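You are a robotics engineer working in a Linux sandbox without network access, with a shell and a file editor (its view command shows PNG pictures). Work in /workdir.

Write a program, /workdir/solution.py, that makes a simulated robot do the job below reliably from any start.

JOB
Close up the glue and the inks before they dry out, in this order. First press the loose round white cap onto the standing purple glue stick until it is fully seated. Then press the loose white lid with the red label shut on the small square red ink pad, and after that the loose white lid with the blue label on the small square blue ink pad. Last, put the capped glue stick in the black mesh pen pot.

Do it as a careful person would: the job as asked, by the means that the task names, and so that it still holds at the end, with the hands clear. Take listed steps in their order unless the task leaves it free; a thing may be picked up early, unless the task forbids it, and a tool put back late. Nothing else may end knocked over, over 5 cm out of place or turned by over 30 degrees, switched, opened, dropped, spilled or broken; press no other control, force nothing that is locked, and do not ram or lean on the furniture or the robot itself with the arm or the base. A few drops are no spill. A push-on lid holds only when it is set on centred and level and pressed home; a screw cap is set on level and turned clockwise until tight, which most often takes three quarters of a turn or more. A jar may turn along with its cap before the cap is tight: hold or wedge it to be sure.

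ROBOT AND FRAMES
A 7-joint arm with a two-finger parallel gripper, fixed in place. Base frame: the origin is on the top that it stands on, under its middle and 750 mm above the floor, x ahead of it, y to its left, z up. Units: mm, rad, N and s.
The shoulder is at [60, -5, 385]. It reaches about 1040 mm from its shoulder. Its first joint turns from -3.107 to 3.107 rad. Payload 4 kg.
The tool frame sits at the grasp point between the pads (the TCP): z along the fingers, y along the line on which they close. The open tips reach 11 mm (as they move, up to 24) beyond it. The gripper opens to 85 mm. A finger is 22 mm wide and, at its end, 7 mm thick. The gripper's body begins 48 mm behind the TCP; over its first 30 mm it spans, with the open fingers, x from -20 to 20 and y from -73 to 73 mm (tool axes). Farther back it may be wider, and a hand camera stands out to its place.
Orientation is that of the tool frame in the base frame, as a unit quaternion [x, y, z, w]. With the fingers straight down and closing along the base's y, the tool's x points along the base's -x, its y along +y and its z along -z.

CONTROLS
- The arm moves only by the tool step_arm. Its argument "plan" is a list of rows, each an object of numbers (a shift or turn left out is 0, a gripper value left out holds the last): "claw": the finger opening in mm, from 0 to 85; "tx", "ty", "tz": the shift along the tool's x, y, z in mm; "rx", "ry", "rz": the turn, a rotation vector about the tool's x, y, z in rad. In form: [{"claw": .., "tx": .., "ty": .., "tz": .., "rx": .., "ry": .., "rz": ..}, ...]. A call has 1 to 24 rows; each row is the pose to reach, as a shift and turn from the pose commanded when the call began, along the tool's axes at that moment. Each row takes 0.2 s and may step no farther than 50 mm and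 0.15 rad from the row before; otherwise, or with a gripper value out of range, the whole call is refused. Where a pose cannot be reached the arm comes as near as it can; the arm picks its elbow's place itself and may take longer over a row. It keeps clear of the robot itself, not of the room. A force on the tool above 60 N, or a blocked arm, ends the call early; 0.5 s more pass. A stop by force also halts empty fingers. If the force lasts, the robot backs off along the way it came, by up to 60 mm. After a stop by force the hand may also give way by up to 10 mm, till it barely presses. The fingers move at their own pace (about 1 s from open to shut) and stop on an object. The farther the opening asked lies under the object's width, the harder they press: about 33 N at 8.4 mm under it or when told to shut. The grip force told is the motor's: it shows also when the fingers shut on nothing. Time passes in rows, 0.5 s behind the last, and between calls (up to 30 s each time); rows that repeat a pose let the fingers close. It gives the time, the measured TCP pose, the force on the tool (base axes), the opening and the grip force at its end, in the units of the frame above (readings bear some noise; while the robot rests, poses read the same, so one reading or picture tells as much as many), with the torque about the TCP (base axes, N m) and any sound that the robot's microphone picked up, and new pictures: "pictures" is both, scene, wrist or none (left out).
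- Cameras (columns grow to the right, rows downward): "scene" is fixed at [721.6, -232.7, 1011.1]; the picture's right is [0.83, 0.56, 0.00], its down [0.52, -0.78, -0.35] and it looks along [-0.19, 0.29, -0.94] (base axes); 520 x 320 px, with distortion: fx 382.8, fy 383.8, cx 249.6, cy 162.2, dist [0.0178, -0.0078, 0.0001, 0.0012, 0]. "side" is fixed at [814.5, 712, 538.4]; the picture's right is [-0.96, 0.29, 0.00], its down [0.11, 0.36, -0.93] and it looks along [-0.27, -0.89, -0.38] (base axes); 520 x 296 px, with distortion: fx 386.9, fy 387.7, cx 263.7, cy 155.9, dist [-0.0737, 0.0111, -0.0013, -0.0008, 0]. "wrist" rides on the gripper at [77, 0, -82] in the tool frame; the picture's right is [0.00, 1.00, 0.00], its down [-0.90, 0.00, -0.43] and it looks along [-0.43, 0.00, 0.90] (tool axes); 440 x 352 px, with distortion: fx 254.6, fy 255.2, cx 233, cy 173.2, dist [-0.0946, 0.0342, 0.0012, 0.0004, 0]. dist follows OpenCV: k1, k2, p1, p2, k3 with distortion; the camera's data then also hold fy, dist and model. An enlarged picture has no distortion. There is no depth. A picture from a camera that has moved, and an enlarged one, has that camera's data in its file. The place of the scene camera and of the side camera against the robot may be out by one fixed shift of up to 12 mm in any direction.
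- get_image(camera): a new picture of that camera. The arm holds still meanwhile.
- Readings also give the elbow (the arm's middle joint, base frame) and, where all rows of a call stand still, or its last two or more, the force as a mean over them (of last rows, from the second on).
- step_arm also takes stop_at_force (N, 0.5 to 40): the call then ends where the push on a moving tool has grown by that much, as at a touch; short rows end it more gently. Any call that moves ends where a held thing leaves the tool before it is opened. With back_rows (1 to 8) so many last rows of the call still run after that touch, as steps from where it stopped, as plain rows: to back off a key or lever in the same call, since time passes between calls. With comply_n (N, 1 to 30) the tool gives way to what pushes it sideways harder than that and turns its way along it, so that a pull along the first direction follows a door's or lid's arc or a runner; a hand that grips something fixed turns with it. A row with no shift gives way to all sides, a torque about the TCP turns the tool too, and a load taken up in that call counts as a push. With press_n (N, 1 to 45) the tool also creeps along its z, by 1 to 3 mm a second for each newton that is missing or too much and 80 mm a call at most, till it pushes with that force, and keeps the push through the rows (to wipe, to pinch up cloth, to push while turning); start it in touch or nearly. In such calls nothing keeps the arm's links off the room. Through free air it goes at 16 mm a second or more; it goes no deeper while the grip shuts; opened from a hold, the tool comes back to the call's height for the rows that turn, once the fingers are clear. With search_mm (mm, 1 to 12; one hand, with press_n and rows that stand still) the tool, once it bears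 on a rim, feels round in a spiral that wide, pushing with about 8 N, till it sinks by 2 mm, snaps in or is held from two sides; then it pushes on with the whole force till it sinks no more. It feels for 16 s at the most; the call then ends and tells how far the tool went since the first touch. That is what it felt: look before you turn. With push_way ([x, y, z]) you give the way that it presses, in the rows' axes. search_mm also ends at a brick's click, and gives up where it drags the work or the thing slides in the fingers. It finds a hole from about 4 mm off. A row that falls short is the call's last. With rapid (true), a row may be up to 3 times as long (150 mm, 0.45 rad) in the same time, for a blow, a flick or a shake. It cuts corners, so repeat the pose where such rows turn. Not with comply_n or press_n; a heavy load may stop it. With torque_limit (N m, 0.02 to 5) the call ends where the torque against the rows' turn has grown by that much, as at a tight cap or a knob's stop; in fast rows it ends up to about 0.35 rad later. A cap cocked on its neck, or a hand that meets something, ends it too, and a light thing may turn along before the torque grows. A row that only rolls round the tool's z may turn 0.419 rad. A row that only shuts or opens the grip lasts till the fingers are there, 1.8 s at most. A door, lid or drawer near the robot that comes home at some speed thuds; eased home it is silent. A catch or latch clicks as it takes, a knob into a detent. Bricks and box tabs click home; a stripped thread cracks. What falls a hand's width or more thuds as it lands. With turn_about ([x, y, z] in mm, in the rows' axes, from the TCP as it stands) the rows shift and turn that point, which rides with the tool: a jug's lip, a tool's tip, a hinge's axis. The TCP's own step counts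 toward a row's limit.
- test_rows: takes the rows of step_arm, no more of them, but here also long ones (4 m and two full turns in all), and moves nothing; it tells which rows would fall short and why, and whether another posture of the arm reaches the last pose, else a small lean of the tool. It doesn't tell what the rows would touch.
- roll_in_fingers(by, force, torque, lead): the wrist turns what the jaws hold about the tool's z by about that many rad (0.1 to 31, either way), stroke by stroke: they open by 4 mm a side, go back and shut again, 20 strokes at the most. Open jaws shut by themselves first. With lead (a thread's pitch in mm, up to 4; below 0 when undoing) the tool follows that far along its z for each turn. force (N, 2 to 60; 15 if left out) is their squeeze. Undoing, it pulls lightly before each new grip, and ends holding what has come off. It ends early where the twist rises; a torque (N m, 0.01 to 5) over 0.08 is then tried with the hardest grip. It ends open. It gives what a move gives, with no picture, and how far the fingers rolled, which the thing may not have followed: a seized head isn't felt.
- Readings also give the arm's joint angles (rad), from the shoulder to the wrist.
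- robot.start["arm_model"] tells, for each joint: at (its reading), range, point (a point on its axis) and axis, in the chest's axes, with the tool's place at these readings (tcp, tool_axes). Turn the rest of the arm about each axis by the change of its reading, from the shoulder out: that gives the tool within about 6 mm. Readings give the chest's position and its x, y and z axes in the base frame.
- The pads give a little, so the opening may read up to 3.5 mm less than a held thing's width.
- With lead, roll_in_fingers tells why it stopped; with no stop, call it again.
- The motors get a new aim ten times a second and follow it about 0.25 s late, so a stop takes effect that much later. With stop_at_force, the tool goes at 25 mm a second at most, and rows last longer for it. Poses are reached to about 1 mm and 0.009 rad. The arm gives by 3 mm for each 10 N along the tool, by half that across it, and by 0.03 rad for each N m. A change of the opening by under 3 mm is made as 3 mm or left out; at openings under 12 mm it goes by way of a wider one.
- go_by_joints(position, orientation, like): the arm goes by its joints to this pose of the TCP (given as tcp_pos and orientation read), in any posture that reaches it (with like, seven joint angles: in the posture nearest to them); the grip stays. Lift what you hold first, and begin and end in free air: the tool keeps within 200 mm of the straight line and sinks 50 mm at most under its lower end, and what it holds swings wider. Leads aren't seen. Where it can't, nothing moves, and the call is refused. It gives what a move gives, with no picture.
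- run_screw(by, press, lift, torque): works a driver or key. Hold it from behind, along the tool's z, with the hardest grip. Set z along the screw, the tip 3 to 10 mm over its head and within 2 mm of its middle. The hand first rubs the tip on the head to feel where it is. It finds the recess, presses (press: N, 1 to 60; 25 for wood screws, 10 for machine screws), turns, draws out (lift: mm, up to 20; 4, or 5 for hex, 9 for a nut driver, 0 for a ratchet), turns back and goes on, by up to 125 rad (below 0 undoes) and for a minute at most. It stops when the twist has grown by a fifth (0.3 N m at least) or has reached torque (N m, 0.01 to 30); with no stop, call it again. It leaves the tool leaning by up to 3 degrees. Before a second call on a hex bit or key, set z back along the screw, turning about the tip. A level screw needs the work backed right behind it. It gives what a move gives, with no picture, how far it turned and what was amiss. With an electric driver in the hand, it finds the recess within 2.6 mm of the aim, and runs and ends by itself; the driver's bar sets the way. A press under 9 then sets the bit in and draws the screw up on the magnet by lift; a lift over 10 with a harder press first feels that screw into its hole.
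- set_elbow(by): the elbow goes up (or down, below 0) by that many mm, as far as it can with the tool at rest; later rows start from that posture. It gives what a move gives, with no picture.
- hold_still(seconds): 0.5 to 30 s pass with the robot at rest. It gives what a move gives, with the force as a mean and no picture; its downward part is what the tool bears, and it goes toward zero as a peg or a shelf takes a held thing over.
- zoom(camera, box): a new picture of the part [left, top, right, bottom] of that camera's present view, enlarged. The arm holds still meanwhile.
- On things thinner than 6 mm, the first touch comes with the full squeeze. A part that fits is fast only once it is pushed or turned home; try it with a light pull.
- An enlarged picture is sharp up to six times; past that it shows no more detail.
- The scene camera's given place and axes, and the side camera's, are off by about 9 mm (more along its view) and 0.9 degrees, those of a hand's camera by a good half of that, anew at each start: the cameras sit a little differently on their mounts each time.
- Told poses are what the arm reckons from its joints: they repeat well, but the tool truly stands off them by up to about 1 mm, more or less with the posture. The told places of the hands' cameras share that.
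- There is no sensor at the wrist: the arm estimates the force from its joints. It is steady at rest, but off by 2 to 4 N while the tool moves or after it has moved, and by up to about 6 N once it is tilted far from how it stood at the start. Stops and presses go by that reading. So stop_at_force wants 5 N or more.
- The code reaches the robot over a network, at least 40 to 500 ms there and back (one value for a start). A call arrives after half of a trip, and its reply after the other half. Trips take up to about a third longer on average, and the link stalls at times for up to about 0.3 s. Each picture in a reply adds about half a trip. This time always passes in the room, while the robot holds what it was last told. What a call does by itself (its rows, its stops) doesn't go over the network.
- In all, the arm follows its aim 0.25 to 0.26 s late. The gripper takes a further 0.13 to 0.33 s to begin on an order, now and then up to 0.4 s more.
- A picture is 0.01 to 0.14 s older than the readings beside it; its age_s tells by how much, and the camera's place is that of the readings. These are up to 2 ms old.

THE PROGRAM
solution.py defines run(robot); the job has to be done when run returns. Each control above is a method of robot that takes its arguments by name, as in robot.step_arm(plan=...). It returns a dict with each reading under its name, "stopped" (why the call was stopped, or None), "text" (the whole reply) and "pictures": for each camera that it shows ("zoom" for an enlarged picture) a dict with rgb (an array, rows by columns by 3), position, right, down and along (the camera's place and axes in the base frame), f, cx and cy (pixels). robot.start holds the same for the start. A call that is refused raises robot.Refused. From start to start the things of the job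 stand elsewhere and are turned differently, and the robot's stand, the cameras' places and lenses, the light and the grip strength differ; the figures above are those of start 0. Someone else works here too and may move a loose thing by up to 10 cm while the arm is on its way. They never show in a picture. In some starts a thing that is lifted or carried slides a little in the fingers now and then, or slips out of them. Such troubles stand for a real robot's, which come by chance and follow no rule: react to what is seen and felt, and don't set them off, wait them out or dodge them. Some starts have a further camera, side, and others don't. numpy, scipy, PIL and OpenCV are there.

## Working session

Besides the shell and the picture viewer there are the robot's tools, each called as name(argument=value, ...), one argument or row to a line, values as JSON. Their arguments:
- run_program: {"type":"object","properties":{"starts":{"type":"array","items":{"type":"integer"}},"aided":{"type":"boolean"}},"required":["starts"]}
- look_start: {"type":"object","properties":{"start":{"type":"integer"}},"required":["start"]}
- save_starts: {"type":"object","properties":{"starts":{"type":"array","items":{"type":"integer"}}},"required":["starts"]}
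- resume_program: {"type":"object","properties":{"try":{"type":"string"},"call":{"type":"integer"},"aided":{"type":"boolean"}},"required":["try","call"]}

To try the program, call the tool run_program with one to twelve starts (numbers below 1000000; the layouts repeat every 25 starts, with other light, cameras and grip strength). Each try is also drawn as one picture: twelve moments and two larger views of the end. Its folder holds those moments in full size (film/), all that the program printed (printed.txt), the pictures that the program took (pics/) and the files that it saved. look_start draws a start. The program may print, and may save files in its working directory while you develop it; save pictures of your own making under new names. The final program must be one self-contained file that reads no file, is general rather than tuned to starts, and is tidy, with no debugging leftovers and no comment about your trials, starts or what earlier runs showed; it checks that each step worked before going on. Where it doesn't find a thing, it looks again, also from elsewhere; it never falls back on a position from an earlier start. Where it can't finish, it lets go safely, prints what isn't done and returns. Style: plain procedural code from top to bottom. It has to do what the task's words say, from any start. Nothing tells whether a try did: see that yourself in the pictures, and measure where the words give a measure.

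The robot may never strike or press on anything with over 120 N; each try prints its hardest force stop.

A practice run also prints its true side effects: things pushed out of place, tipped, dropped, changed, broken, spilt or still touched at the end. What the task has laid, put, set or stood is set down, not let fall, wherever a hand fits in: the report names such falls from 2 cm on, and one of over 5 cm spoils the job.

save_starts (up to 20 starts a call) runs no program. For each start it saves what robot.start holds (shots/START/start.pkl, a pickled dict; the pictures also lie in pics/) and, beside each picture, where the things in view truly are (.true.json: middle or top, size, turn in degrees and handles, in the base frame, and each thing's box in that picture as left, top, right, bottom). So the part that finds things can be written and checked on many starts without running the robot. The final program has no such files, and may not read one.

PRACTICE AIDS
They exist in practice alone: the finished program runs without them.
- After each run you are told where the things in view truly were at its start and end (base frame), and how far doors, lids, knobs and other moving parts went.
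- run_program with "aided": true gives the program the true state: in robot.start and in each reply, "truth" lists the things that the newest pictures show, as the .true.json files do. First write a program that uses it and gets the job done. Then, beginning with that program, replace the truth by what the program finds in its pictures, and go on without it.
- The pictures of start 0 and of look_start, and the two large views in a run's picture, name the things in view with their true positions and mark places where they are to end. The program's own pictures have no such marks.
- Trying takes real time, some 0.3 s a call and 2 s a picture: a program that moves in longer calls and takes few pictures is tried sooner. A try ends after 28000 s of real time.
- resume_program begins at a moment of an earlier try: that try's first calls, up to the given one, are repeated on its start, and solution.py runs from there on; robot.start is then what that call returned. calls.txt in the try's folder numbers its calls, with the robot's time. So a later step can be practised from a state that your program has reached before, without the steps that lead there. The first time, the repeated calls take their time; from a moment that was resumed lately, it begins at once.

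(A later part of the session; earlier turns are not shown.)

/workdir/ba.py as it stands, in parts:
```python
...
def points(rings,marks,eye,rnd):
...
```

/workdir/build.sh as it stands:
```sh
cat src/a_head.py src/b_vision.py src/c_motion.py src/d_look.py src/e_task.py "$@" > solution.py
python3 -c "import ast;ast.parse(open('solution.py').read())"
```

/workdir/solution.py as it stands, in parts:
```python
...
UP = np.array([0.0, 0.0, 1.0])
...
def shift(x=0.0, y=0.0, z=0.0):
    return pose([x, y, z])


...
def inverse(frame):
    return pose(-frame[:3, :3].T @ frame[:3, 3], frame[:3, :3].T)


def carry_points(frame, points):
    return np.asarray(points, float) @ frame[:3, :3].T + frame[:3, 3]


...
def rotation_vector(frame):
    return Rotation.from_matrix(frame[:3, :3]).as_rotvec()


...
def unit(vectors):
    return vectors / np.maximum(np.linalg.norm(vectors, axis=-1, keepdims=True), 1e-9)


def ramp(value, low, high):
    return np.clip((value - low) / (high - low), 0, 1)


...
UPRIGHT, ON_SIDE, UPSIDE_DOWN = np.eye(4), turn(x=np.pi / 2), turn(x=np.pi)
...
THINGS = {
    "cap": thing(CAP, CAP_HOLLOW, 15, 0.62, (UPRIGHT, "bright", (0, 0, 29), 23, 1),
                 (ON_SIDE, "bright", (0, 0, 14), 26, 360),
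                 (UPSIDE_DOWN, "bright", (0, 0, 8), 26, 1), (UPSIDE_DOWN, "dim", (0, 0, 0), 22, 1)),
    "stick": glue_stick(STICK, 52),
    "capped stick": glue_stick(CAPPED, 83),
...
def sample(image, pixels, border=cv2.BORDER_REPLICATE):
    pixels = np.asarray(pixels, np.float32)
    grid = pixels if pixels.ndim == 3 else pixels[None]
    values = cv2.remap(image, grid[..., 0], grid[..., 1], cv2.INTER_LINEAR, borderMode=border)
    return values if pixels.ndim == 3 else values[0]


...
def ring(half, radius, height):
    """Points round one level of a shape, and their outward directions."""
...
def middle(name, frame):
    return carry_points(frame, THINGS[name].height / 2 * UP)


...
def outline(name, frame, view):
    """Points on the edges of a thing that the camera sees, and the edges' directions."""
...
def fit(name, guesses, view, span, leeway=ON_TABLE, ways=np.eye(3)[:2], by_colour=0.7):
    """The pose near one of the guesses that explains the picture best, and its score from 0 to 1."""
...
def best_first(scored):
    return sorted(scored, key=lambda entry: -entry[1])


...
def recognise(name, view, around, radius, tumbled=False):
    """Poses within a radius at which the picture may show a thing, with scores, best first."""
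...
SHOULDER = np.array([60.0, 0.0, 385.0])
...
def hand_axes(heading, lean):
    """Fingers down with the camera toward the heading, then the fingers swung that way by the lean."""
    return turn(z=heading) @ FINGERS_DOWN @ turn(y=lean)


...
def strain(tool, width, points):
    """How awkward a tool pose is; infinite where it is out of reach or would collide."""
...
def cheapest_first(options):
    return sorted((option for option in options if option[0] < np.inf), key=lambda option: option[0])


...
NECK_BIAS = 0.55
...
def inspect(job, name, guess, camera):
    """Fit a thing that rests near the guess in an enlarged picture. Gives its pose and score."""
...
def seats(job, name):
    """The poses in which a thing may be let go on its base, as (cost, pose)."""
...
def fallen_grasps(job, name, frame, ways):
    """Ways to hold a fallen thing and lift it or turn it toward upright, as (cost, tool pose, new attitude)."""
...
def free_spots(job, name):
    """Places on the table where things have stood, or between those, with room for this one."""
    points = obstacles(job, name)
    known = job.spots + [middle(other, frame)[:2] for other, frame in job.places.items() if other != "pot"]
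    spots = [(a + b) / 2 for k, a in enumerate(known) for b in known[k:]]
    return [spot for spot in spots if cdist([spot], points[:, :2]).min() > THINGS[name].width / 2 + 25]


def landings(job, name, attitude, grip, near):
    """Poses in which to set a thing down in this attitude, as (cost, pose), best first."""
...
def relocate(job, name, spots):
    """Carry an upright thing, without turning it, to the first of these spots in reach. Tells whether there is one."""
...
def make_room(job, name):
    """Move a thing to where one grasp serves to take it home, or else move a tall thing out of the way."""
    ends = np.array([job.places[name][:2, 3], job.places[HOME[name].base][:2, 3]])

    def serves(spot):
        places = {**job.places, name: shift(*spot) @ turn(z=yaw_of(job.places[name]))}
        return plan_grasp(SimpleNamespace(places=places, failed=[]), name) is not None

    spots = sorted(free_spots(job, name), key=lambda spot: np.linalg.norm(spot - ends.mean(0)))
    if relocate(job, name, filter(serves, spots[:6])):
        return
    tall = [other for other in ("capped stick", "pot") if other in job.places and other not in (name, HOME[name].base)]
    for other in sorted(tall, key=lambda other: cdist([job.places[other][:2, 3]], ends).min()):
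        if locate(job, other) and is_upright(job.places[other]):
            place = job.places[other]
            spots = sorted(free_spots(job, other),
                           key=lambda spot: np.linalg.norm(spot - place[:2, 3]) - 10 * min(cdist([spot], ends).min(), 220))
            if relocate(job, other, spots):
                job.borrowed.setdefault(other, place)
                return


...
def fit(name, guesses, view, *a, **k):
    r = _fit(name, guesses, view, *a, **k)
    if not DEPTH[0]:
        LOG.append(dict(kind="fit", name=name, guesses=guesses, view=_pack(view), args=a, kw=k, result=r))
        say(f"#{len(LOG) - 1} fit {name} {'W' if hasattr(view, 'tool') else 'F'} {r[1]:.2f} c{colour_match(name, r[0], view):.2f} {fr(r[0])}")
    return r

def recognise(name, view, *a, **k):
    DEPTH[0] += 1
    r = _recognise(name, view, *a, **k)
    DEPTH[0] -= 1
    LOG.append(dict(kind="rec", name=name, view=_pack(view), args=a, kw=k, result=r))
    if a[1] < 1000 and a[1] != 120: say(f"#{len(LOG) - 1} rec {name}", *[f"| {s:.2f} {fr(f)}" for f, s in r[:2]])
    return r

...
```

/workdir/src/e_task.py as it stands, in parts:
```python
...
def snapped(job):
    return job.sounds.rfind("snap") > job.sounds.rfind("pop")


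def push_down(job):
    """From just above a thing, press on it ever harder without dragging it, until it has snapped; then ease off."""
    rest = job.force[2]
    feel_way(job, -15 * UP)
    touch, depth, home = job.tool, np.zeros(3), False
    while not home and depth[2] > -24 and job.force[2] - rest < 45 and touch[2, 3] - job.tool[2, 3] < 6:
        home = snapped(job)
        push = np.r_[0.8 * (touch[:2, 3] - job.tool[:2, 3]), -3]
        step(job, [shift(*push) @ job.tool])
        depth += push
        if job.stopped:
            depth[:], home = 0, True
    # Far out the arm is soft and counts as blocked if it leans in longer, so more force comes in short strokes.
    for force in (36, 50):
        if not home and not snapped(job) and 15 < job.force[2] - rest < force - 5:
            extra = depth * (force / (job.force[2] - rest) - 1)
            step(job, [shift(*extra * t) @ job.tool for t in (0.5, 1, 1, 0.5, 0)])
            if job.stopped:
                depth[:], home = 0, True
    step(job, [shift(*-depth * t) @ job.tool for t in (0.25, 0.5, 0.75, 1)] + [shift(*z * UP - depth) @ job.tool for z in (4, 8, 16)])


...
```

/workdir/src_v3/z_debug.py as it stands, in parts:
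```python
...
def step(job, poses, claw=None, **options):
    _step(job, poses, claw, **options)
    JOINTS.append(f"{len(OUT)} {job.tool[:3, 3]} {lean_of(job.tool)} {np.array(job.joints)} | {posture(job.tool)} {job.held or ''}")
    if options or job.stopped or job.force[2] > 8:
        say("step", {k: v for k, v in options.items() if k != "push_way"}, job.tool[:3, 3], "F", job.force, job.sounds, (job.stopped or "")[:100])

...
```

```bash
cd /workdir && cat > st6.py <<'EOF'
import re, glob, numpy as np
def vec(s): return np.array([float(x) for x in s.split()])
for f in sorted(glob.glob("runs/0[23]*/out.txt")):
    t=open(f).read()
    for m in re.finditer(r"press_home (\w+ lid)\n(.*?)-> press_home (\w+)",t,re.S):
        z=[vec(x)[2] for x in re.findall(r"fit \w+ lid W \S+ \S+ \[(.*?)\]",m[2])]
        st=re.findall(r"step \{\} \[(.*?)\] F \[(.*?)\] ?(heard.*)?",m[2])
        if len(z)>1 and f[5:8] in("029","031","032"): print(f[5:-8],m[1],z[0],z[-1],[(float(vec(a)[2]),float(vec(b)[2]),c[7:].strip()) for a,b,c in st])
EOF
python3 st6.py | sed 's/np.float64//g' | cut -c1-200
```

```text
029_start39 red lid 13.5 12.4 [(48.9, 9.3, ''), (48.8, 12.9, ''), (48.6, 17.2, ''), (48.5, 20.6, ''), (48.3, 22.9, ''), (47.6, 25.3, 'snap'), (47.6, 28.7, 'snap')]
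029_start39 blue lid 13.8 12.6 [(50.8, 8.8, ''), (50.3, 10.2, ''), (49.3, 13.1, 'snap'), (49.3, 15.5, 'snap')]
029_start52 red lid 13.4 12.4 [(49.4, 9.0, ''), (49.3, 11.2, ''), (49.2, 11.4, ''), (49.1, 13.5, ''), (49.0, 16.6, ''), (48.9, 18.3, ''), (48.6, 20.2, ''), (47.7, 19.7, 'snap')]
029_start52 blue lid 13.5 13.0 [(50.1, 10.4, ''), (49.8, 13.3, ''), (49.4, 15.7, ''), (48.9, 19.0, 'snap'), (48.9, 21.0, 'snap')]
029_start53 red lid 13.8 12.8 [(48.8, 14.1, ''), (48.5, 21.3, ''), (47.6, 24.0, 'snap'), (47.5, 31.1, 'snap')]
029_start53 blue lid 13.7 12.8 [(48.9, 11.3, ''), (47.8, 16.2, 'snap'), (47.6, 21.6, 'snap')]
029_start57 red lid 13.6 12.5 [(48.8, 8.8, ''), (48.7, 12.3, ''), (48.5, 17.1, ''), (47.5, 19.8, 'snap'), (47.5, 24.0, 'snap')]
029_start57 blue lid 13.8 12.8 [(48.9, 13.6, ''), (48.7, 20.2, ''), (48.6, 24.7, ''), (47.4, 28.5, 'snap'), (47.3, 34.7, 'snap')]
029_start59 red lid 13.5 12.6 [(48.7, 8.3, ''), (48.4, 16.1, ''), (47.4, 21.9, 'snap'), (47.2, 29.4, 'snap')]
029_start59 blue lid 13.7 12.9 [(49.7, 8.4, ''), (48.2, 14.5, 'snap'), (48.0, 24.1, 'snap')]
029_start60 red lid 13.7 12.7 [(49.8, 10.8, ''), (49.3, 15.5, ''), (48.2, 19.5, 'snap'), (48.2, 24.7, 'snap')]
029_start60 blue lid 13.9 12.8 [(49.5, 11.5, ''), (49.3, 16.7, ''), (48.1, 19.9, 'snap'), (48.0, 23.2, 'snap')]
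029_start61 red lid 14.6 13.8 [(49.6, 12.0, ''), (49.5, 16.1, ''), (49.7, 18.2, ''), (48.6, 21.5, 'snap'), (48.5, 25.6, 'snap')]
029_start61 blue lid 14.9 13.7 [(51.0, 10.5, ''), (50.9, 12.0, ''), (50.8, 13.5, ''), (50.7, 15.4, ''), (50.6, 17.8, ''), (49.6, 20.0, 'snap'), (49.5, 22.4, 'snap')]
029_start63 red lid 13.8 12.9 [(49.1, 8.6, ''), (48.9, 12.9, ''), (48.6, 17.0, ''), (47.7, 18.1, 'snap'), (47.7, 22.5, 'snap')]
029_start63 blue lid 13.7 12.8 [(48.8, 12.2, ''), (48.7, 17.3, ''), (47.9, 20.4, 'snap'), (47.6, 23.0, 'snap')]
031_start55 red lid 12.9 12.2 [(48.3, 12.1, ''), (47.4, 15.4, 'snap'), (47.3, 20.4, 'snap')]
031_start55 blue lid 13.0 12.1 [(48.6, 11.6, ''), (48.4, 16.7, ''), (48.2, 22.8, ''), (47.2, 26.0, 'snap'), (47.1, 29.7, 'snap')]
031_start58 red lid 13.8 12.7 [(47.8, 13.5, 'snap'), (47.6, 21.3, 'snap')]
031_start58 blue lid 13.8 13.0 [(48.7, 13.3, ''), (47.5, 18.9, 'snap'), (47.4, 25.7, 'snap')]
031_start60 red lid 13.9 12.8 [(49.7, 10.3, ''), (49.5, 15.1, ''), (48.6, 16.7, 'snap'), (48.3, 21.6, 'snap')]
031_start60 blue lid 14.0 12.9 [(49.5, 11.1, ''), (49.4, 15.7, ''), (48.3, 17.4, 'snap'), (48.2, 22.1, 'snap')]
031_start63 red lid 13.7 13.0 [(49.0, 8.7, ''), (48.8, 12.6, ''), (48.7, 15.8, ''), (47.5, 17.8, 'snap'), (47.4, 20.9, 'snap')]
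031_start63 blue lid 13.8 13.0 [(48.9, 9.5, ''), (48.8, 14.4, ''), (47.9, 17.9, 'snap'), (47.8, 21.8, 'snap')]
031_start85 red lid 14.1 13.1 [(49.4, 9.1, ''), (48.1, 12.2, 'snap'), (47.9, 16.8, 'snap')]
031_start85 blue lid 14.0 12.9 [(49.4, 9.9, ''), (49.3, 14.5, ''), (48.3, 18.2, 'snap'), (48.2, 23.0, 'snap')]
031_start88 red lid 13.8 12.9 [(49.0, 10.1, ''), (48.9, 13.9, ''), (48.9, 18.0, ''), (47.8, 20.9, 'snap'), (47.8, 23.5, 'snap')]
031_start88 blue lid 13.9 12.8 [(49.2, 10.8, ''), (48.8, 16.2, ''), (47.7, 20.2, 'snap'), (47.6, 26.0, 'snap')]
032_start58 red lid 13.8 13.6 []
032_start58 blue lid 13.7 12.7 [(48.7, 13.8, ''), (47.4, 17.3, 'snap'), (47.3, 24.8, 'snap')]
032_start62 red lid 13.6 12.8 [(48.7, 14.4, ''), (47.5, 19.6, 'snap'), (47.3, 25.9, 'snap')]
032_start62 blue lid 13.9 12.3 [(48.7, 15.2, ''), (47.7, 20.5, 'snap'), (47.6, 25.7, 'snap')]
032_start75 red lid 14.1 12.6 [(48.8, 10.3, ''), (48.6, 14.5, ''), (47.6, 18.0, 'snap'), (47.5, 22.5, 'snap')]
032_start75 blue lid 13.9 13.0 [(49.0, 12.0, ''), (48.7, 17.9, ''), (47.8, 19.9, 'snap'), (47.7, 25.7, 'snap')]
032_start76 red lid 12.5 11.7 [(48.8, 14.7, ''), (47.4, 19.6, 'snap'), (47.3, 24.7, 'snap')]
032_start76 blue lid 12.8 11.6 [(48.7, 10.4, ''), (48.5, 15.1, ''), (48.4, 19.6, ''), (47.2, 22.0, 'snap'), (47.2, 25.4, 'snap')]
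032_start79 red lid 14.1 13.4 [(49.0, 9.4, ''), (49.0, 14.9, ''), (47.8, 19.1, 'snap'), (47.8, 23.9, 'snap')]
032_start79 blue lid 14.1 13.2 [(49.1, 11.3, ''), (47.9, 16.9, 'snap'), (47.8, 22.6, 'snap')]
```

```bash
cd /workdir && python3 - <<'EOF'
def sub(f, a, b):
    t=open(f).read(); assert t.count(a)==1, (f,a,t.count(a)); open(f,"w").write(t.replace(a,b))
sub("src/e_task.py", '''press on it ever harder without dragging it, until it has snapped; then ease off."""''','''press on it ever harder without dragging it, past its snap and firmly; then ease off."""''')
sub("src/e_task.py", '''        home = snapped(job)
''','''        home = snapped(job) and job.force[2] - rest > 17
''')
sub("src/e_task.py", '''15 < job.force[2] - rest < force - 5:
            extra = depth * (force / (job.force[2] - rest) - 1)''','''8 < job.force[2] - rest < force - 5:
            extra = depth * (force / max(job.force[2] - rest, 15) - 1)''')
sub("src/e_task.py", '''    step(job, [shift(*-depth * t) @ job.tool for t in (0.25, 0.5, 0.75, 1)] + [shift(*z * UP - depth) @ job.tool for z in (4, 8, 16)])''',
'''    ways_back = [-depth * t for t in (0.25, 0.5, 0.75, 1)] + [z * UP - depth for z in (4, 8, 16)]
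    step(job, [shift(*way) @ job.tool for way in ways_back])''')
EOF
sh build.sh src/z_debug.py && cp solution.py keep.py && sed -i 's/job.force\[2\] - rest < 45 and/job.force[2] - rest < 11 and/' solution.py && diff keep.py solution.py; sed -n '/^def push_down/,/^def press_home/p' solution.py
```

```text
1338c1338
<     while not home and depth[2] > -24 and job.force[2] - rest < 45 and touch[2, 3] - job.tool[2, 3] < 6:
---
>     while not home and depth[2] > -24 and job.force[2] - rest < 11 and touch[2, 3] - job.tool[2, 3] < 6:
def push_down(job):
    """From just above a thing, press on it ever harder without dragging it, past its snap and firmly; then ease off."""
    rest = job.force[2]
    feel_way(job, -15 * UP)
    touch, depth, home = job.tool, np.zeros(3), False
    while not home and depth[2] > -24 and job.force[2] - rest < 11 and touch[2, 3] - job.tool[2, 3] < 6:
        home = snapped(job) and job.force[2] - rest > 17
        push = np.r_[0.8 * (touch[:2, 3] - job.tool[:2, 3]), -3]
        step(job, [shift(*push) @ job.tool])
        depth += push
        if job.stopped:
            depth[:], home = 0, True
    # Far out the arm is soft and counts as blocked if it leans in longer, so more force comes in short strokes.
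    for force in (36, 50):
        if not home and not snapped(job) and 8 < job.force[2] - rest < force - 5:
            extra = depth * (force / max(job.force[2] - rest, 15) - 1)
            step(job, [shift(*extra * t) @ job.tool for t in (0.5, 1, 1, 0.5, 0)])
            if job.stopped:
                depth[:], home = 0, True
    ways_back = [-depth * t for t in (0.25, 0.5, 0.75, 1)] + [z * UP - depth for z in (4, 8, 16)]
    step(job, [shift(*way) @ job.tool for way in ways_back])


def press_home(job, name):
```

run_program(
  starts=[52,39,61],
  aided=true,
)

```text
start 52: the program ran to its end; ended at 274 s after 189 calls; force stops 0; side effects: none; picture: runs/033_start52/film.png
truly, at the start (base frame, mm): purple glue stick middle [372.0, 45.0, 44.0], turned -101.0 degrees; red ink pad middle [977.0, 95.0, 10.0], turned -171.0 degrees; blue ink pad middle [793.0, -97.0, 10.0], turned 120.0 degrees; pen pot middle [280.0, 45.0, 49.0], turned -40.0 degrees; purple glue stick cap middle [640.0, 100.0, 15.0], turned 0.0 degrees
truly, at the end (base frame, mm): purple glue stick middle [279.0, 46.0, 48.0], turned -102.0 degrees; red ink pad middle [977.0, 95.0, 10.0], turned -171.0 degrees; blue ink pad middle [792.0, -98.0, 10.0], turned 120.0 degrees; pen pot middle [280.0, 45.0, 49.0], turned -40.0 degrees; purple glue stick cap middle [279.0, 46.0, 87.0], turned -1.0 degrees; stamping platform lid middle [160.0, 245.0, 14.0], turned to -0.3 degrees (shut 0.0, open 180.0); stamping platform middle [160.0, 249.0, 9.0], turned 0.0 degrees; woof word stamp middle [165.0, 265.0, 10.0], turned 180.0 degrees; cream card middle [-30.0, 190.0, 0.0], its own corners [[-80.0, 149.0, 0.0], [25.0, 157.0, 0.0], [20.0, 231.0, 0.0], [-85.0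, 223.0, 0.0]], 100% lying open; white card scrap middle [589.0, 283.0, 0.0], its own corners [[535.0, 241.0, 0.0], [643.0, 241.0, 0.0], [644.0, 325.0, 0.0], [536.0, 325.0, 0.0]], 100% lying open
truly, parts that move: stamping platform lid turns from 0 (shut) to 180 (open) degrees: -0.3 at the start, -0.3 to -0.3 on the way, -0.3 at the end; stamp case lid turns from 0 (shut) to 178 (open) degrees: -0 at the start, -0 to -0 on the way, -0 at the end; mister pump head slides from 0 (shut) to 5 (open) mm: -0 at the start, -0 to -0 on the way, -0 at the end
The job is done.

start 39: the program ran to its end; ended at 214 s after 171 calls; force stops 0; side effects: none; picture: runs/033_start39/film.png
truly, at the start (base frame, mm): purple glue stick middle [340.0, 227.0, 44.0], turned 166.0 degrees; red ink pad middle [712.0, 170.0, 10.0], turned 13.0 degrees; blue ink pad middle [914.0, -90.0, 10.0], turned 42.0 degrees; pen pot middle [331.0, 113.0, 49.0], turned -40.0 degrees; purple glue stick cap middle [640.0, 100.0, 15.0], turned 0.0 degrees
truly, at the end (base frame, mm): purple glue stick middle [332.0, 112.0, 48.0], turned 150.0 degrees; red ink pad middle [713.0, 170.0, 10.0], turned 13.0 degrees; blue ink pad middle [915.0, -91.0, 10.0], turned 42.0 degrees; pen pot middle [331.0, 113.0, 49.0], turned -40.0 degrees; purple glue stick cap middle [332.0, 112.0, 87.0], turned 9.0 degrees; stamping platform lid middle [160.0, 245.0, 14.0], turned to -0.3 degrees (shut 0.0, open 180.0); woof word stamp middle [165.0, 265.0, 10.0], turned 180.0 degrees; stamping platform middle [160.0, 249.0, 9.0], turned 0.0 degrees; white card scrap middle [589.0, 283.0, 0.0], its own corners [[535.0, 241.0, 0.0], [643.0, 241.0, 0.0], [644.0, 325.0, 0.0], [536.0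, 325.0, 0.0]], 100% lying open; kraft card offcut middle [240.0, 425.0, 0.0], its own corners [[200.0, 431.0, 0.0], [255.0, 388.0, 0.0], [280.0, 419.0, 0.0], [225.0, 462.0, 0.0]], 100% lying open; red ink pad lid middle [713.0, 170.0, 18.0], turned 14.0 degrees
truly, parts that move: stamping platform lid turns from 0 (shut) to 180 (open) degrees: -0.3 at the start, -0.3 to -0.3 on the way, -0.3 at the end; stamp case lid turns from 0 (shut) to 178 (open) degrees: -0 at the start, -0 to -0 on the way, -0 at the end
The job is done.

start 61: the program ran to its end; ended at 227 s after 179 calls; force stops 0; side effects: none; picture: runs/033_start61/film.png
truly, at the start (base frame, mm): purple glue stick middle [377.0, 260.0, 44.0], turned -19.0 degrees; red ink pad middle [720.0, -45.0, 10.0], turned 149.0 degrees; blue ink pad middle [966.0, 34.0, 10.0], turned -80.0 degrees; pen pot middle [400.0, 117.0, 49.0], turned -43.0 degrees; purple glue stick cap middle [640.0, 100.0, 15.0], turned 0.0 degrees; white card scrap middle [589.0, 283.0, 0.0], its own corners [[535.0, 241.0, 0.0], [643.0, 241.0, 0.0], [644.0, 325.0, 0.0], [536.0, 325.0, 0.0]], 100% lying open
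truly, at the end (base frame, mm): purple glue stick middle [399.0, 118.0, 48.0], turned -34.0 degrees; red ink pad middle [721.0, -45.0, 10.0], turned 150.0 degrees; blue ink pad middle [966.0, 34.0, 10.0], turned -80.0 degrees; pen pot middle [400.0, 117.0, 49.0], turned -43.0 degrees; purple glue stick cap middle [399.0, 118.0, 87.0], turned 13.0 degrees; white card scrap middle [589.0, 283.0, 0.0], its own corners [[535.0, 241.0, 0.0], [643.0, 241.0, 0.0], [644.0, 325.0, 0.0], [536.0, 325.0, 0.0]], 100% lying open; stamping platform lid middle [160.0, 245.0, 14.0], turned to -0.3 degrees (shut 0.0, open 180.0); woof word stamp middle [165.0, 265.0, 10.0], turned 180.0 degrees; stamping platform middle [160.0, 249.0, 9.0], turned 0.0 degrees; red ink pad lid middle [721.0, -45.0, 18.0], turned -30.0 degrees; small acrylic block middle [720.0, 286.0, 12.0], turned 5.0 degrees; kraft card offcut middle [240.0, 425.0, 0.0], its own corners [[200.0, 431.0, 0.0], [255.0, 388.0, 0.0], [280.0, 419.0, 0.0], [225.0, 462.0, 0.0]], 100% lying open; dog stamp middle [701.0, 372.0, 19.0], turned 0.0 degrees; large acrylic block middle [703.0, 373.0, 9.0], turned -180.0 degrees
truly, parts that move: stamping platform lid turns from 0 (shut) to 180 (open) degrees: -0.3 at the start, -0.3 to -0.3 on the way, -0.3 at the end; stamp case lid turns from 0 (shut) to 178 (open) degrees: -0 at the start, -0 to -0 on the way, -0 at the end; mister pump head slides from 0 (shut) to 5 (open) mm: -0 at the start, -0 to -0 on the way, -0 at the end
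The job is done.
```

```bash
cd /workdir && python3 summ.py "033*" | grep -v low; for r in 52 39 61; do echo == $r; awk '/press_home (cap|red|blue)/,/-> press_home/' runs/033_start$r/out.txt | grep -v line_up | cut -c1-110; done
```

```text
033_start39 cal 0.98 | init visits 7 F0 gbj0 | cap aim1 tk1 pr1 F13 | red  aim1 tk1 pr1 F13 | blue aim1 tk1 pr1 F9 | pot aim1 tk1 pr0 F0
033_start52 cal 0.98 | init visits 7 F0 gbj0 | cap aim1 tk1 pr1 F16 | red  aim1 tk1 pr1 F14 | blue aim1 tk1 pr1 F14 | pot aim1 tk1 pr0 F0
033_start61 cal 0.98 | init visits 7 F0 gbj0 | cap aim1 tk1 pr1 F12 | red  aim1 tk1 pr1 F11 | blue aim1 tk1 pr1 F12 | pot aim1 tk1 pr0 F0
== 52
  press_home cap
    #97 fit cap W 0.89 c1.00 [371.2  44.9  69.9] up1.00 yaw-0
    #98 fit cap W 0.89 c1.00 [371.2  44.9  69.9] up1.00 yaw-0
    step {'stop_at_force': 7} [370.9  45.7 122. ] F [-2.2  0.4  0.6]  stopped in row 3: the force on the tool 
    step {} [371.2  45.6 121.7] F [-2.8  0.5  9.3]  
    step {} [371.7  45.5 121.7] F [-2.7  0.5 16. ]  
    step {} [371.3  45.5 120.7] F [-2.1 -0.2 14.8] heard: snap 
    #99 fit cap W 0.91 c1.00 [371.9  45.1  69.1] up1.00 yaw-1
    #100 fit cap W 0.91 c1.00 [371.9  45.1  69.1] up1.00 yaw-1
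   -> press_home True
  press_home red lid
    #117 fit red lid W 0.90 c0.92 [976.2  95.8  13.5] up1.00 yaw9
    #118 fit red lid W 0.93 c0.92 [976.2  95.8  13.5] up1.00 yaw9
    step {'stop_at_force': 7} [967.6  94.9  49.6] F [-0.9  0.6  2.1]  stopped in row 3: the force on the tool 
    step {} [968.8  94.8  49.3] F [-3.2 -0.1  8.2]  
    step {} [969.1  94.7  49.1] F [-3.8 -0.5 10.6]  
    step {} [969.   94.8  49. ] F [-2.8 -0.2 11.9]  
    step {} [969.   94.8  48.9] F [-3.3 -0.5 13.8]  
    step {} [970.1  95.3  47.9] F [ 0.7  0.8 11.8] heard: snap 
    #119 fit red lid W 0.91 c0.92 [976.   95.7  12.4] up1.00 yaw9
    #120 fit red lid W 0.95 c0.92 [976.   95.7  12.4] up1.00 yaw9
   -> press_home True
  press_home blue lid
    #137 fit blue lid W 0.93 c0.91 [792.4 -97.5  13.7] up1.00 yaw31
    #138 fit blue lid W 0.96 c0.91 [792.4 -97.5  13.7] up1.00 yaw31
    step {'stop_at_force': 7} [794.  -98.2  50.6] F [-1.9  2.   1.1]  stopped in row 3: the force on the tool 
    step {} [794.9 -98.1  49.9] F [-5.1  3.3 11.1]  
    step {} [795.  -98.1  49.8] F [-5.7  3.5 14. ]  
    step {} [795.9 -98.4  49.1] F [-2.   4.2 12.6] heard: snap 
    #139 fit blue lid W 0.91 c0.92 [791.9 -97.4  12.7] up1.00 yaw31
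    #140 fit blue lid W 0.94 c0.92 [791.9 -97.4  12.7] up1.00 yaw31
   -> press_home True
== 39
  press_home cap
    #86 fit cap W 0.87 c1.00 [341.4 226.   69.6] up1.00 yaw29
    #87 fit cap W 0.87 c1.00 [341.4 226.   69.6] up1.00 yaw29
    step {'stop_at_force': 7} [341.  226.5 122.2] F [ 0.7 -0.1  0. ]  stopped in row 3: the force on the tool 
    step {} [341.8 226.2 121.7] F [-0.8 -0.4 13.3]  
    step {} [341.8 226.5 120.8] F [-1.3 -0.7 11.3] heard: snap 
    #88 fit cap W 0.92 c1.00 [342.1 226.3  68.5] up1.00 yaw29
    #89 fit cap W 0.92 c1.00 [342.1 226.3  68.5] up1.00 yaw29
   -> press_home True
  press_home red lid
    #106 fit red lid W 0.87 c0.91 [713.1 169.6  13.7] up1.00 yaw14
    #107 fit red lid W 0.90 c0.91 [713.1 169.6  13.7] up1.00 yaw14
    step {'stop_at_force': 7} [714.4 170.2  48.9] F [-1.  -0.5  4.9]  
    step {} [714.6 170.2  48.8] F [-2.5 -0.6  9.1]  
    step {} [715.4 170.5  48.8] F [-3.3 -1.5 12.6]  
    step {} [717.1 171.2  48.7] F [-0.8 -1.4 10.5]  
    step {} [717.6 171.2  47.6] F [ 1.3 -0.6  8.7] heard: snap 
    #108 fit red lid W 0.88 c0.86 [713.4 169.8  12.3] up1.00 yaw14
    #109 fit red lid W 0.94 c0.86 [713.4 169.8  12.3] up1.00 yaw14
   -> press_home True
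  press_home blue lid
    #126 fit blue lid W 0.90 c0.91 [914.5 -90.6  13.6] up1.00 yaw-48
    #127 fit blue lid W 0.94 c0.91 [914.5 -90.6  13.6] up1.00 yaw-48
    step {'stop_at_force': 7} [911.4 -90.1  50.9] F [-1.4 -0.4  3.9]  
    step {} [912.8 -90.1  50.6] F [-3.4  0.5  9.3]  
    #128 fit blue lid W 0.92 c0.91 [915.6 -91.5  12.5] up1.00 yaw-48
    #129 fit blue lid W 0.95 c0.91 [915.6 -91.5  12.5] up1.00 yaw-48
   -> press_home True
== 61
  press_home cap
    #98 fit cap W 0.85 c1.00 [376.3 260.3  70.2] up1.00 yaw30
    #99 fit cap W 0.85 c1.00 [376.3 260.3  70.2] up1.00 yaw30
    step {'stop_at_force': 7} [376.7 260.4 123. ] F [ 0.2  0.4 -0.4]  stopped in row 3: the force on the tool 
    step {} [377.  260.8 122.2] F [-1.2  0.3 12. ]  
    step {} [377.2 260.3 121.4] F [-0.3 -2.2 11.2] heard: snap 
    #100 fit cap W 0.92 c1.00 [376.7 260.8  69.4] up1.00 yaw30
    #101 fit cap W 0.92 c1.00 [376.7 260.8  69.4] up1.00 yaw30
   -> press_home True
  press_home red lid
    #118 fit red lid W 0.89 c0.90 [720.  -43.7  14.7] up1.00 yaw-30
    #119 fit red lid W 0.92 c0.90 [720.  -43.7  14.7] up1.00 yaw-30
    step {'stop_at_force': 7} [720.1 -44.5  50.2] F [ 0.2 -0.6 -1.3]  stopped in row 3: the force on the tool 
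    step {} [721.1 -44.4  49.8] F [-2.7  0.4 11.2]  
    step {} [722.3 -44.4  48.9] F [-1.7  0.   8.6] heard: snap 
    #120 fit red lid W 0.81 c0.89 [721.  -44.2  13.7] up1.00 yaw-30
    #121 fit red lid W 0.84 c0.89 [721.  -44.2  13.7] up1.00 yaw-30
   -> press_home True
  press_home blue lid
    #138 fit blue lid W 0.86 c0.90 [966.9  36.   14.2] up1.00 yaw11
    #139 fit blue lid W 0.90 c0.90 [966.9  36.   14.2] up1.00 yaw11
    step {'stop_at_force': 7} [958.1  35.5  51.6] F [-1.7  0.5  0.1]  stopped in row 3: the force on the tool 
    step {} [959.5  35.7  51.3] F [-0.9  0.8  8.6]  
    step {} [959.3  35.6  51.2] F [0.7 0.4 9.6]  
    step {} [959.3  35.8  51. ] F [-1.2  0.9 12. ]  
    step {} [959.2  35.6  50. ] F [ 0.2  1.  11.9] heard: snap 
    #140 fit blue lid W 0.83 c0.90 [965.7  35.6  13.7] up1.00 yaw11
    #141 fit blue lid W 0.87 c0.90 [965.7  35.6  13.7] up1.00 yaw11
   -> press_home True
```

```bash
cd /workdir && rm keep.py && sh build.sh && awk 'length>120{print FILENAME": "FNR": "$0}' src/[a-e]_*.py; python3 - <<'EOF'
import ast, re, collections
t=open("solution.py").read(); tree=ast.parse(t)
names=collections.Counter(n.id for n in ast.walk(tree) if isinstance(n,ast.Name) and isinstance(n.ctx,ast.Load))
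top=[n.name for n in tree.body if isinstance(n,ast.FunctionDef)]
for n in tree.body:
    if isinstance(n,ast.Assign): top+=[x.id for tg in n.targets for x in ast.walk(tg) if isinstance(x,ast.Name)]
    if isinstance(n,(ast.Import,ast.ImportFrom)): top+=[a.asname or a.name for a in n.names]
print("unused top:",[x for x in top if not names[x]], "dups:",[k for k,v in collections.Counter(top).items() if v>1])
import builtins
for f in tree.body:
    if isinstance(f,ast.FunctionDef):
        st={n.id for n in ast.walk(f) if isinstance(n,ast.Name) and isinstance(n.ctx,ast.Store)}|{a.arg for n in ast.walk(f) if isinstance(n,ast.arguments) for a in n.args+[x for x in (n.vararg,n.kwarg) if x]}|{n.name for n in ast.walk(f) if isinstance(n,(ast.FunctionDef,ast.ExceptHandler)) and n is not f}
        ld={n.id for n in ast.walk(f) if isinstance(n,ast.Name) and isinstance(n.ctx,ast.Load)}
        un=[x for x in st-ld if x and x!="_"]; miss=[x for x in ld-st if x not in top and not hasattr(builtins,x)]
        if un or miss: print(f.name,"unused",un,"undefined",miss)
print(re.findall(r"open\(|pickle|truth|debug|import .*",t))
EOF
```

```text
src/a_head.py: 110:     return thing(shape, [], hold, 0.44, (UPRIGHT, "purple", (0, 0, 50), 28, 1), (ON_SIDE, "purple", (0, 0, 36), 36, 360))
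src/b_vision.py: 99:     return np.linalg.norm(np.maximum(np.abs(points[..., :2]) - np.asarray(half - radius)[..., None], 0), axis=-1) - radius
src/b_vision.py: 128:     edges = [(points, np.cross(UP, outward)) for points, outward in (ring(*level) for level in shape + THINGS[name].hollow)]
src/b_vision.py: 167:     """Edge strength across each model edge, how a small motion moves the model across it, and its share of the outline."""
src/b_vision.py: 265:             match *= 0.4 + 0.6 * ramp(np.percentile(sample(view.colours[colour], pixels), 75) - np.median(outside), 0, 0.15)
src/b_vision.py: 292:         guesses = [nudged(frame, np.r_[0, 0, 0, tilt], middle(name, frame)) for tilt in product((0, -size, size), repeat=3)]
src/b_vision.py: 315:         rim = [np.roll(sharp, (round(10 * np.cos(a)), round(10 * np.sin(a))), (0, 1)) for a in np.arange(12) * np.pi / 6]
src/b_vision.py: 334:         fits += [fit(name, guesses, view, 8 + size / (5 if attitude is UPRIGHT else 3)) for guesses, _ in best_first(likely)[:5]]
src/c_motion.py: 51:     """The least gap between the hand and the points, the robot's base and the table, which only the fingers may skim."""
src/c_motion.py: 143:         row = dict(zip(("tx", "ty", "tz", "rx", "ry", "rz"), np.r_[relative[:3, 3], rotation_vector(relative)].tolist()))
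src/d_look.py: 3: LOOKOUTS = [shift(*SHOULDER[:2]) @ turn(z=way) @ shift(460, 0, 320) @ hand_axes(0, 0.6) for way in (-0.8, 0.8, 0, -1.5, 1.4)]
src/d_look.py: 175:     miss = carry_points(leaning, 100 * UP) - carry_points(frame, 100 * UP) - NECK_BIAS * unit(job.tool[:3, 0] * [1, 1, 0])
src/d_look.py: 223:         found = best_first(entry for view in views for entry in recognise(name, view, SHOULDER, 1080, name in job.tumbled))
src/d_look.py: 226:         seen[name] = [frame for frame, score in best_first(inspect(job, name, guess, camera) for guess in guesses) if score > least]
src/e_task.py: 31:         cost += 0.3 * strain(back, width + 14, points) + 0.1 * strain(shift(z=max(0, 150 - back[2, 3])) @ back, width, points)
src/e_task.py: 211:     """Give a fallen thing a quarter turn toward upright, or lay it where it can be turned. Tells whether there is a way."""
src/e_task.py: 214:         options = [(cost + landing_cost, tool, landing) for cost, tool, landed in fallen_grasps(job, name, frame, ways)[:6]
src/e_task.py: 215:                    for landing_cost, landing in landings(job, name, landed, inverse(tool) @ frame, middle(name, frame)[:2])]
src/e_task.py: 256:                            key=lambda spot: np.linalg.norm(spot - place[:2, 3]) - 10 * min(cdist([spot], ends).min(), 220))
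src/e_task.py: 284:         step(job, [shift(z=6) @ job.tool, shift(*2 * unit(np.r_[-miss[:2], 0])) @ above, above, shift(z=3.5) @ aim, aim, aim])
src/e_task.py: 302:     seat = min((other for _, other in seats(job, name)), key=lambda other: np.linalg.norm((other - seat) * [99, 99, 99, 1]))
src/e_task.py: 392:     options = cheapest_first((strain(tool, 0, points) + 0.3 * strain(shift(z=30) @ tool, 0, points), tool) for tool in tools)
unused top: ['run'] dups: []
['import product', 'import SimpleNamespace', 'import cv2', 'import numpy as np', 'import maximum_filter, maximum_filter1d', 'import cdist', 'import Rotation']
```

```bash
cd /workdir && cp -r src src_v4 && python3 - <<'EOF'
def sub(f, a, b):
    f="src/"+f+".py"; t=open(f).read(); assert t.count(a)==1, (f,a,t.count(a)); open(f,"w").write(t.replace(a,b))
sub("a_head", '''28, 1), (ON_SIDE, "purple", (0, 0, 36), 36, 360))''', '''28, 1),
                 (ON_SIDE, "purple", (0, 0, 36), 36, 360))''')
sub("b_vision", '''    return np.linalg.norm(np.maximum(np.abs(points[..., :2]) - np.asarray(half - radius)[..., None], 0), axis=-1) - radius''',
'''    beyond = np.abs(points[..., :2]) - np.asarray(half - radius)[..., None]
    return np.linalg.norm(np.maximum(beyond, 0), axis=-1) - radius''')
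sub("b_vision", '''    edges = [(points, np.cross(UP, outward)) for points, outward in (ring(*level) for level in shape + THINGS[name].hollow)]''',
'''    loops = [ring(*level) for level in shape + THINGS[name].hollow]
    edges = [(points, np.cross(UP, outward)) for points, outward in loops]''')
sub("b_vision", '''"""Edge strength across each model edge, how a small motion moves the model across it, and its share of the outline."""''',
'''"""For each model point: the edge strength across it, how a motion moves it across, and its share of the outline."""''')
sub("b_vision", '''            match *= 0.4 + 0.6 * ramp(np.percentile(sample(view.colours[colour], pixels), 75) - np.median(outside), 0, 0.15)''',
'''            contrast = np.percentile(sample(view.colours[colour], pixels), 75) - np.median(outside)
            match *= 0.4 + 0.6 * ramp(contrast, 0, 0.15)''')
sub("b_vision", '''middle(name, frame)) for tilt in product((0, -size, size), repeat=3)]''','''middle(name, frame))
                   for tilt in product((0, -size, size), repeat=3)]''')
sub("b_vision", '''(0, 1)) for a in np.arange(12) * np.pi / 6]''','''(0, 1))
               for a in np.arange(12) * np.pi / 6]''')
sub("b_vision", '''        fits += [fit(name, guesses, view, 8 + size / (5 if attitude is UPRIGHT else 3)) for guesses, _ in best_first(likely)[:5]]''',
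'''        span = 8 + size / (5 if attitude is UPRIGHT else 3)
        fits += [fit(name, guesses, view, span) for guesses, _ in best_first(likely)[:5]]''')
sub("c_motion", '''"""The least gap between the hand and the points, the robot's base and the table, which only the fingers may skim."""''',
'''"""The hand's least gap to the points, the robot's base and the table, which only the fingers may skim."""''')
sub("c_motion", '''        row = dict(zip(("tx", "ty", "tz", "rx", "ry", "rz"), np.r_[relative[:3, 3], rotation_vector(relative)].tolist()))''',
'''        values = np.r_[relative[:3, 3], rotation_vector(relative)].tolist()
        row = dict(zip(("tx", "ty", "tz", "rx", "ry", "rz"), values))''')
sub("d_look", '''hand_axes(0, 0.6) for way in (-0.8, 0.8, 0, -1.5, 1.4)]''','''hand_axes(0, 0.6)
            for way in (-0.8, 0.8, 0, -1.5, 1.4)]''')
sub("d_look", '''    miss = carry_points(leaning, 100 * UP) - carry_points(frame, 100 * UP) - NECK_BIAS * unit(job.tool[:3, 0] * [1, 1, 0])
''','''    bias = NECK_BIAS * unit(job.tool[:3, 0] * [1, 1, 0])
    miss = carry_points(leaning, 100 * UP) - carry_points(frame, 100 * UP) - bias
''')
sub("d_look", '''        found = best_first(entry for view in views for entry in recognise(name, view, SHOULDER, 1080, name in job.tumbled))
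        least = 0.75 * THINGS[name].good
''','''        least, tumbled = 0.75 * THINGS[name].good, name in job.tumbled
        found = best_first(entry for view in views for entry in recognise(name, view, SHOULDER, 1080, tumbled))
''')
sub("d_look", '''        seen[name] = [frame for frame, score in best_first(inspect(job, name, guess, camera) for guess in guesses) if score > least]''',
'''        checked = best_first(inspect(job, name, guess, camera) for guess in guesses)
        seen[name] = [frame for frame, score in checked if score > least]''')
sub("e_task", '''        cost += 0.3 * strain(back, width + 14, points) + 0.1 * strain(shift(z=max(0, 150 - back[2, 3])) @ back, width, points)''',
'''        high = shift(z=max(0, 150 - back[2, 3])) @ back
        cost += 0.3 * strain(back, width + 14, points) + 0.1 * strain(high, width, points)''')
sub("e_task", '''"""Give a fallen thing a quarter turn toward upright, or lay it where it can be turned. Tells whether there is a way."""
    frame = job.places[name]
''','''"""Give a fallen thing a quarter turn toward upright, or lay it where it can be turned. Tells whether it tried."""
    frame = job.places[name]
    spot = middle(name, frame)[:2]
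''')
sub("e_task", '''        options = [(cost + landing_cost, tool, landing) for cost, tool, landed in fallen_grasps(job, name, frame, ways)[:6]
                   for landing_cost, landing in landings(job, name, landed, inverse(tool) @ frame, middle(name, frame)[:2])]''',
'''        options = [(cost + landing_cost, tool, landing)
                   for cost, tool, landed in fallen_grasps(job, name, frame, ways)[:6]
                   for landing_cost, landing in landings(job, name, landed, inverse(tool) @ frame, spot)]''')
sub("e_task", '''            spots = sorted(free_spots(job, other),
                           key=lambda spot: np.linalg.norm(spot - place[:2, 3]) - 10 * min(cdist([spot], ends).min(), 220))
            if relocate(job, other, spots):''','''            options = [(np.linalg.norm(spot - place[:2, 3]) - 10 * min(cdist([spot], ends).min(), 220), spot)
                       for spot in free_spots(job, other)]
            if relocate(job, other, [spot for _, spot in cheapest_first(options)]):''')
sub("e_task", '''        step(job, [shift(z=6) @ job.tool, shift(*2 * unit(np.r_[-miss[:2], 0])) @ above, above, shift(z=3.5) @ aim, aim, aim])''',
'''        run_up = shift(*2 * unit(np.r_[-miss[:2], 0])) @ above
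        step(job, [shift(z=6) @ job.tool, run_up, above, shift(z=3.5) @ aim, aim, aim])''')
sub("e_task", '''    seat = min((other for _, other in seats(job, name)), key=lambda other: np.linalg.norm((other - seat) * [99, 99, 99, 1]))''',
'''    likeness = [(np.linalg.norm((other - seat) * [99, 99, 99, 1]), other) for _, other in seats(job, name)]
    seat = cheapest_first(likeness)[0][1]''')
sub("e_task", '''    options = cheapest_first((strain(tool, 0, points) + 0.3 * strain(shift(z=30) @ tool, 0, points), tool) for tool in tools)''',
'''    options = cheapest_first((strain(tool, 0, points) + 0.3 * strain(shift(z=30) @ tool, 0, points), tool)
                             for tool in tools)''')
EOF
sh build.sh; awk 'length>120{print FILENAME": "FNR": "$0}' solution.py; grep -n "#" solution.py | grep -v -- "-----"; wc -l solution.py; sed -n '/^def aim_at_base/,/^def carry_home/p' solution.py; tail -c 200 solution.py | od -c | tail -3
```

```text
79:# A shape is a stack of rounded squares (half width, corner radius, height) over its foot.
80:# A hollow is the same, from its mouth inward.
136:# What each loose thing goes on or in; the height of its foot when it is home and just before
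137:# it enters the fit; and how closely it has to be centred there.
734:# Compared with a cap in the grip, the stick's neck looks this much too far toward the hand camera's side.
989:# The hand's lean as it takes a fallen thing, and by how much that changes before it sets it down.
992:# Where the leaning hand does not fit into a far pot, it lets go this much nearer and higher.
1361:    # Far out the arm is soft and counts as blocked if it leans in longer, so more force comes in short strokes.
1490 solution.py
def aim_at_base(job):
    """Carry the load to just over its base and measure both. Gives the tool pose that seats it, or None."""
    name, base = job.held, HOME[job.held].base
    options = seat_options(job, name, job.grip, job.width)
    if not options:
        return None
    seat = options[0][1]
    tool = seat @ inverse(job.grip)
    backward = -unit(tool[:3, 0] * [1, 1, 0]) * (THINGS[base].width * (0.6 + 0.65 * np.hypot(*tool[:2, 2])) + 8)
    if not (travel(job, shift(*backward + hover(name) * UP) @ tool) and job.held):
        return None
    frame = measure(job, base, job.places[base])
    if frame is None or not is_upright(frame):
        return None
    job.places[base] = sight_neck(job, frame) if base == "stick" else frame
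    likeness = [(np.linalg.norm((other - seat) * [99, 99, 99, 1]), other) for _, other in seats(job, name)]
    seat = cheapest_first(likeness)[0][1]
    for _ in range(3):
        tool = seat @ inverse(job.grip)
        move(job, [shift(z=hover(name)) @ tool, shift(z=hover(name) - 7) @ tool])
        if not (job.held and measure_grip(job)):
            return None
        if alike(tool, seat @ inverse(job.grip)):
            return seat @ inverse(job.grip)
        if strain(seat @ inverse(job.grip), job.width, obstacles(job, base)) == np.inf:
            return None
    return None


def set_on_base(job):
    """Lower the load onto its base, centred and level, and let go. Tells whether it sits there."""
    name, home = job.held, HOME[job.held]
    entry, lost = home.entry - home.seat, 0
    for attempt in range(10):
        goal = aim_at_base(job)
        if goal is None:
            lost += 1
            if lost < 3 and job.held and locate(job, home.base) and job.held and is_upright(job.places[home.base]):
                continue
            break
        if attempt > 1:
            goal = shift(*0.7 * turn(z=2.4 * attempt)[:3, 0]) @ goal
        job.sounds = ""
        move(job, [shift(z=hover(name) - 7) @ goal, shift(z=entry + 3.5) @ goal, shift(z=entry) @ goal])
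        line_up(job, shift(z=entry) @ goal, home.slack)
        if job.held:
            short = (goal @ job.grip)[2, 3] - job.places[home.base][2, 3] - home.seat
            lower(job, entry + max(5 - short, 0), 1.5)
        if not job.held:
            break
        if -4 < job.tool[2, 3] - goal[2, 3] < (4 if home.base == "pot" else 2.6):
            let_go(job)
            return True
        move(job, [shift(z=goal[2, 3] + hover(name) - job.tool[2, 3]) @ job.tool])
        if not job.held:
            break
    set_aside(job)
    return False


def carry_home(job, name):
0000260   l   s   e       "   T   h   e       j   o   b       i   s    
0000300   d   o   n   e   .   "   )  \n
0000310
```

```bash
cd /workdir && cat src/w_pick.py src/y_trouble.py
```

```text
PICK = 1

# ---- development: drop things on purpose
PLANS = [
    {"cap": [("perch", 3, 3)], "red lid": [("perch", 22, 3)], "blue lid": [("perch", -36, 10)], "capped stick": [("drop", 20, -15, 115)]},
    {"red lid": [("drop", -25, 85, 75)], "capped stick": [("drop", 0, 35, 115)], "stick": [("stale",)], "blue lid": [("perch", 9, 3)], "pot": [("stale",)]},
]
TROUBLE = {}
_carry_home, _aim_at_base, _do_job = carry_home, aim_at_base, do_job
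def do_job(job, to_do):
    k = int(np.asarray(job.robot.start["pictures"]["scene"]["rgb"]).sum()) % len(PLANS) if PICK is None else PICK
    TROUBLE.update(PLANS[k]); say("PLAN", k)
    _do_job(job, to_do)
def lose(job):
    say("DROP", job.held, fr(job.tool), lean_of(job.tool))
    held, frame = job.held, job.tool @ job.grip
    set_fingers(job, job.held_width + 25)
    job.places[held] = shift(*middle(held, frame)[:2]) @ turn(z=yaw_of(frame)); job.tumbled.add(held); job.held = None
    note(job, job.robot.hold_still(seconds=0.5))
def aim_at_base(job):
    name = job.held; base = HOME[name].base
    if TROUBLE.get(base):
        TROUBLE[base].pop(0)
        way = unit(np.r_[job.spots[-1] - job.places[base][:2, 3], 0])
        job.places[base] = shift(*80 * way) @ job.places[base] @ turn(z=0.4); say("DROP stale", base)
    goal = _aim_at_base(job)
    if goal is not None and TROUBLE.get(name) and TROUBLE[name][0][0] == "perch":
        _, off, up = TROUBLE[name].pop(0)
        move(job, [shift(*off * unit(goal[:3, 0] * [1, 1, 0])) @ shift(z=THINGS[base].height - HOME[name].seat + up) @ goal])
        if job.held: lose(job)
        return None
    return goal
def carry_home(job, name):
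    if not TROUBLE.get(name) or TROUBLE[name][0][0] != "drop":
        return _carry_home(job, name)
    _, lean0, lean1, z = TROUBLE[name][0]
    def off(o):
        s, w = swing_and_twist(o[1]); return abs(np.degrees(s[1]) - lean0) / 10 + abs(s[0]) * 5 + abs(w) + (o[2] > 60) * 9
    _, tool, width = min(upright_grasps(job, name), key=off)
    if not take(job, name, tool, width):
        return False
    TROUBLE[name].pop(0)
    move(job, [shift(z=190 - job.tool[2, 3]) @ job.tool])
    if not job.held: return False
    pts = obstacles(job)
    opts = [(strain(t, 85, pts) + strain(shift(z=190 - z) @ t, 85, pts) + 9 * ramp(cdist([sp], pts[:, :2]).min(), 90, 40), t) for sp in free_spots(job, name) for h in (-0.6, 0, 0.6)
            for t in [shift(*sp, z) @ hand_axes(bearing(sp) + h, np.radians(lean1))]]
    turned = cheapest_first(opts)[0][1]
    if travel(job, shift(z=190 - z) @ turned): move(job, [turned])
    if job.held: lose(job)
    return False
```

```bash
cd /workdir && echo "PICK = None" > src/w_pick.py && sh build.sh src/z_debug.py src/w_pick.py src/y_trouble.py
```

```text
(no output)
```

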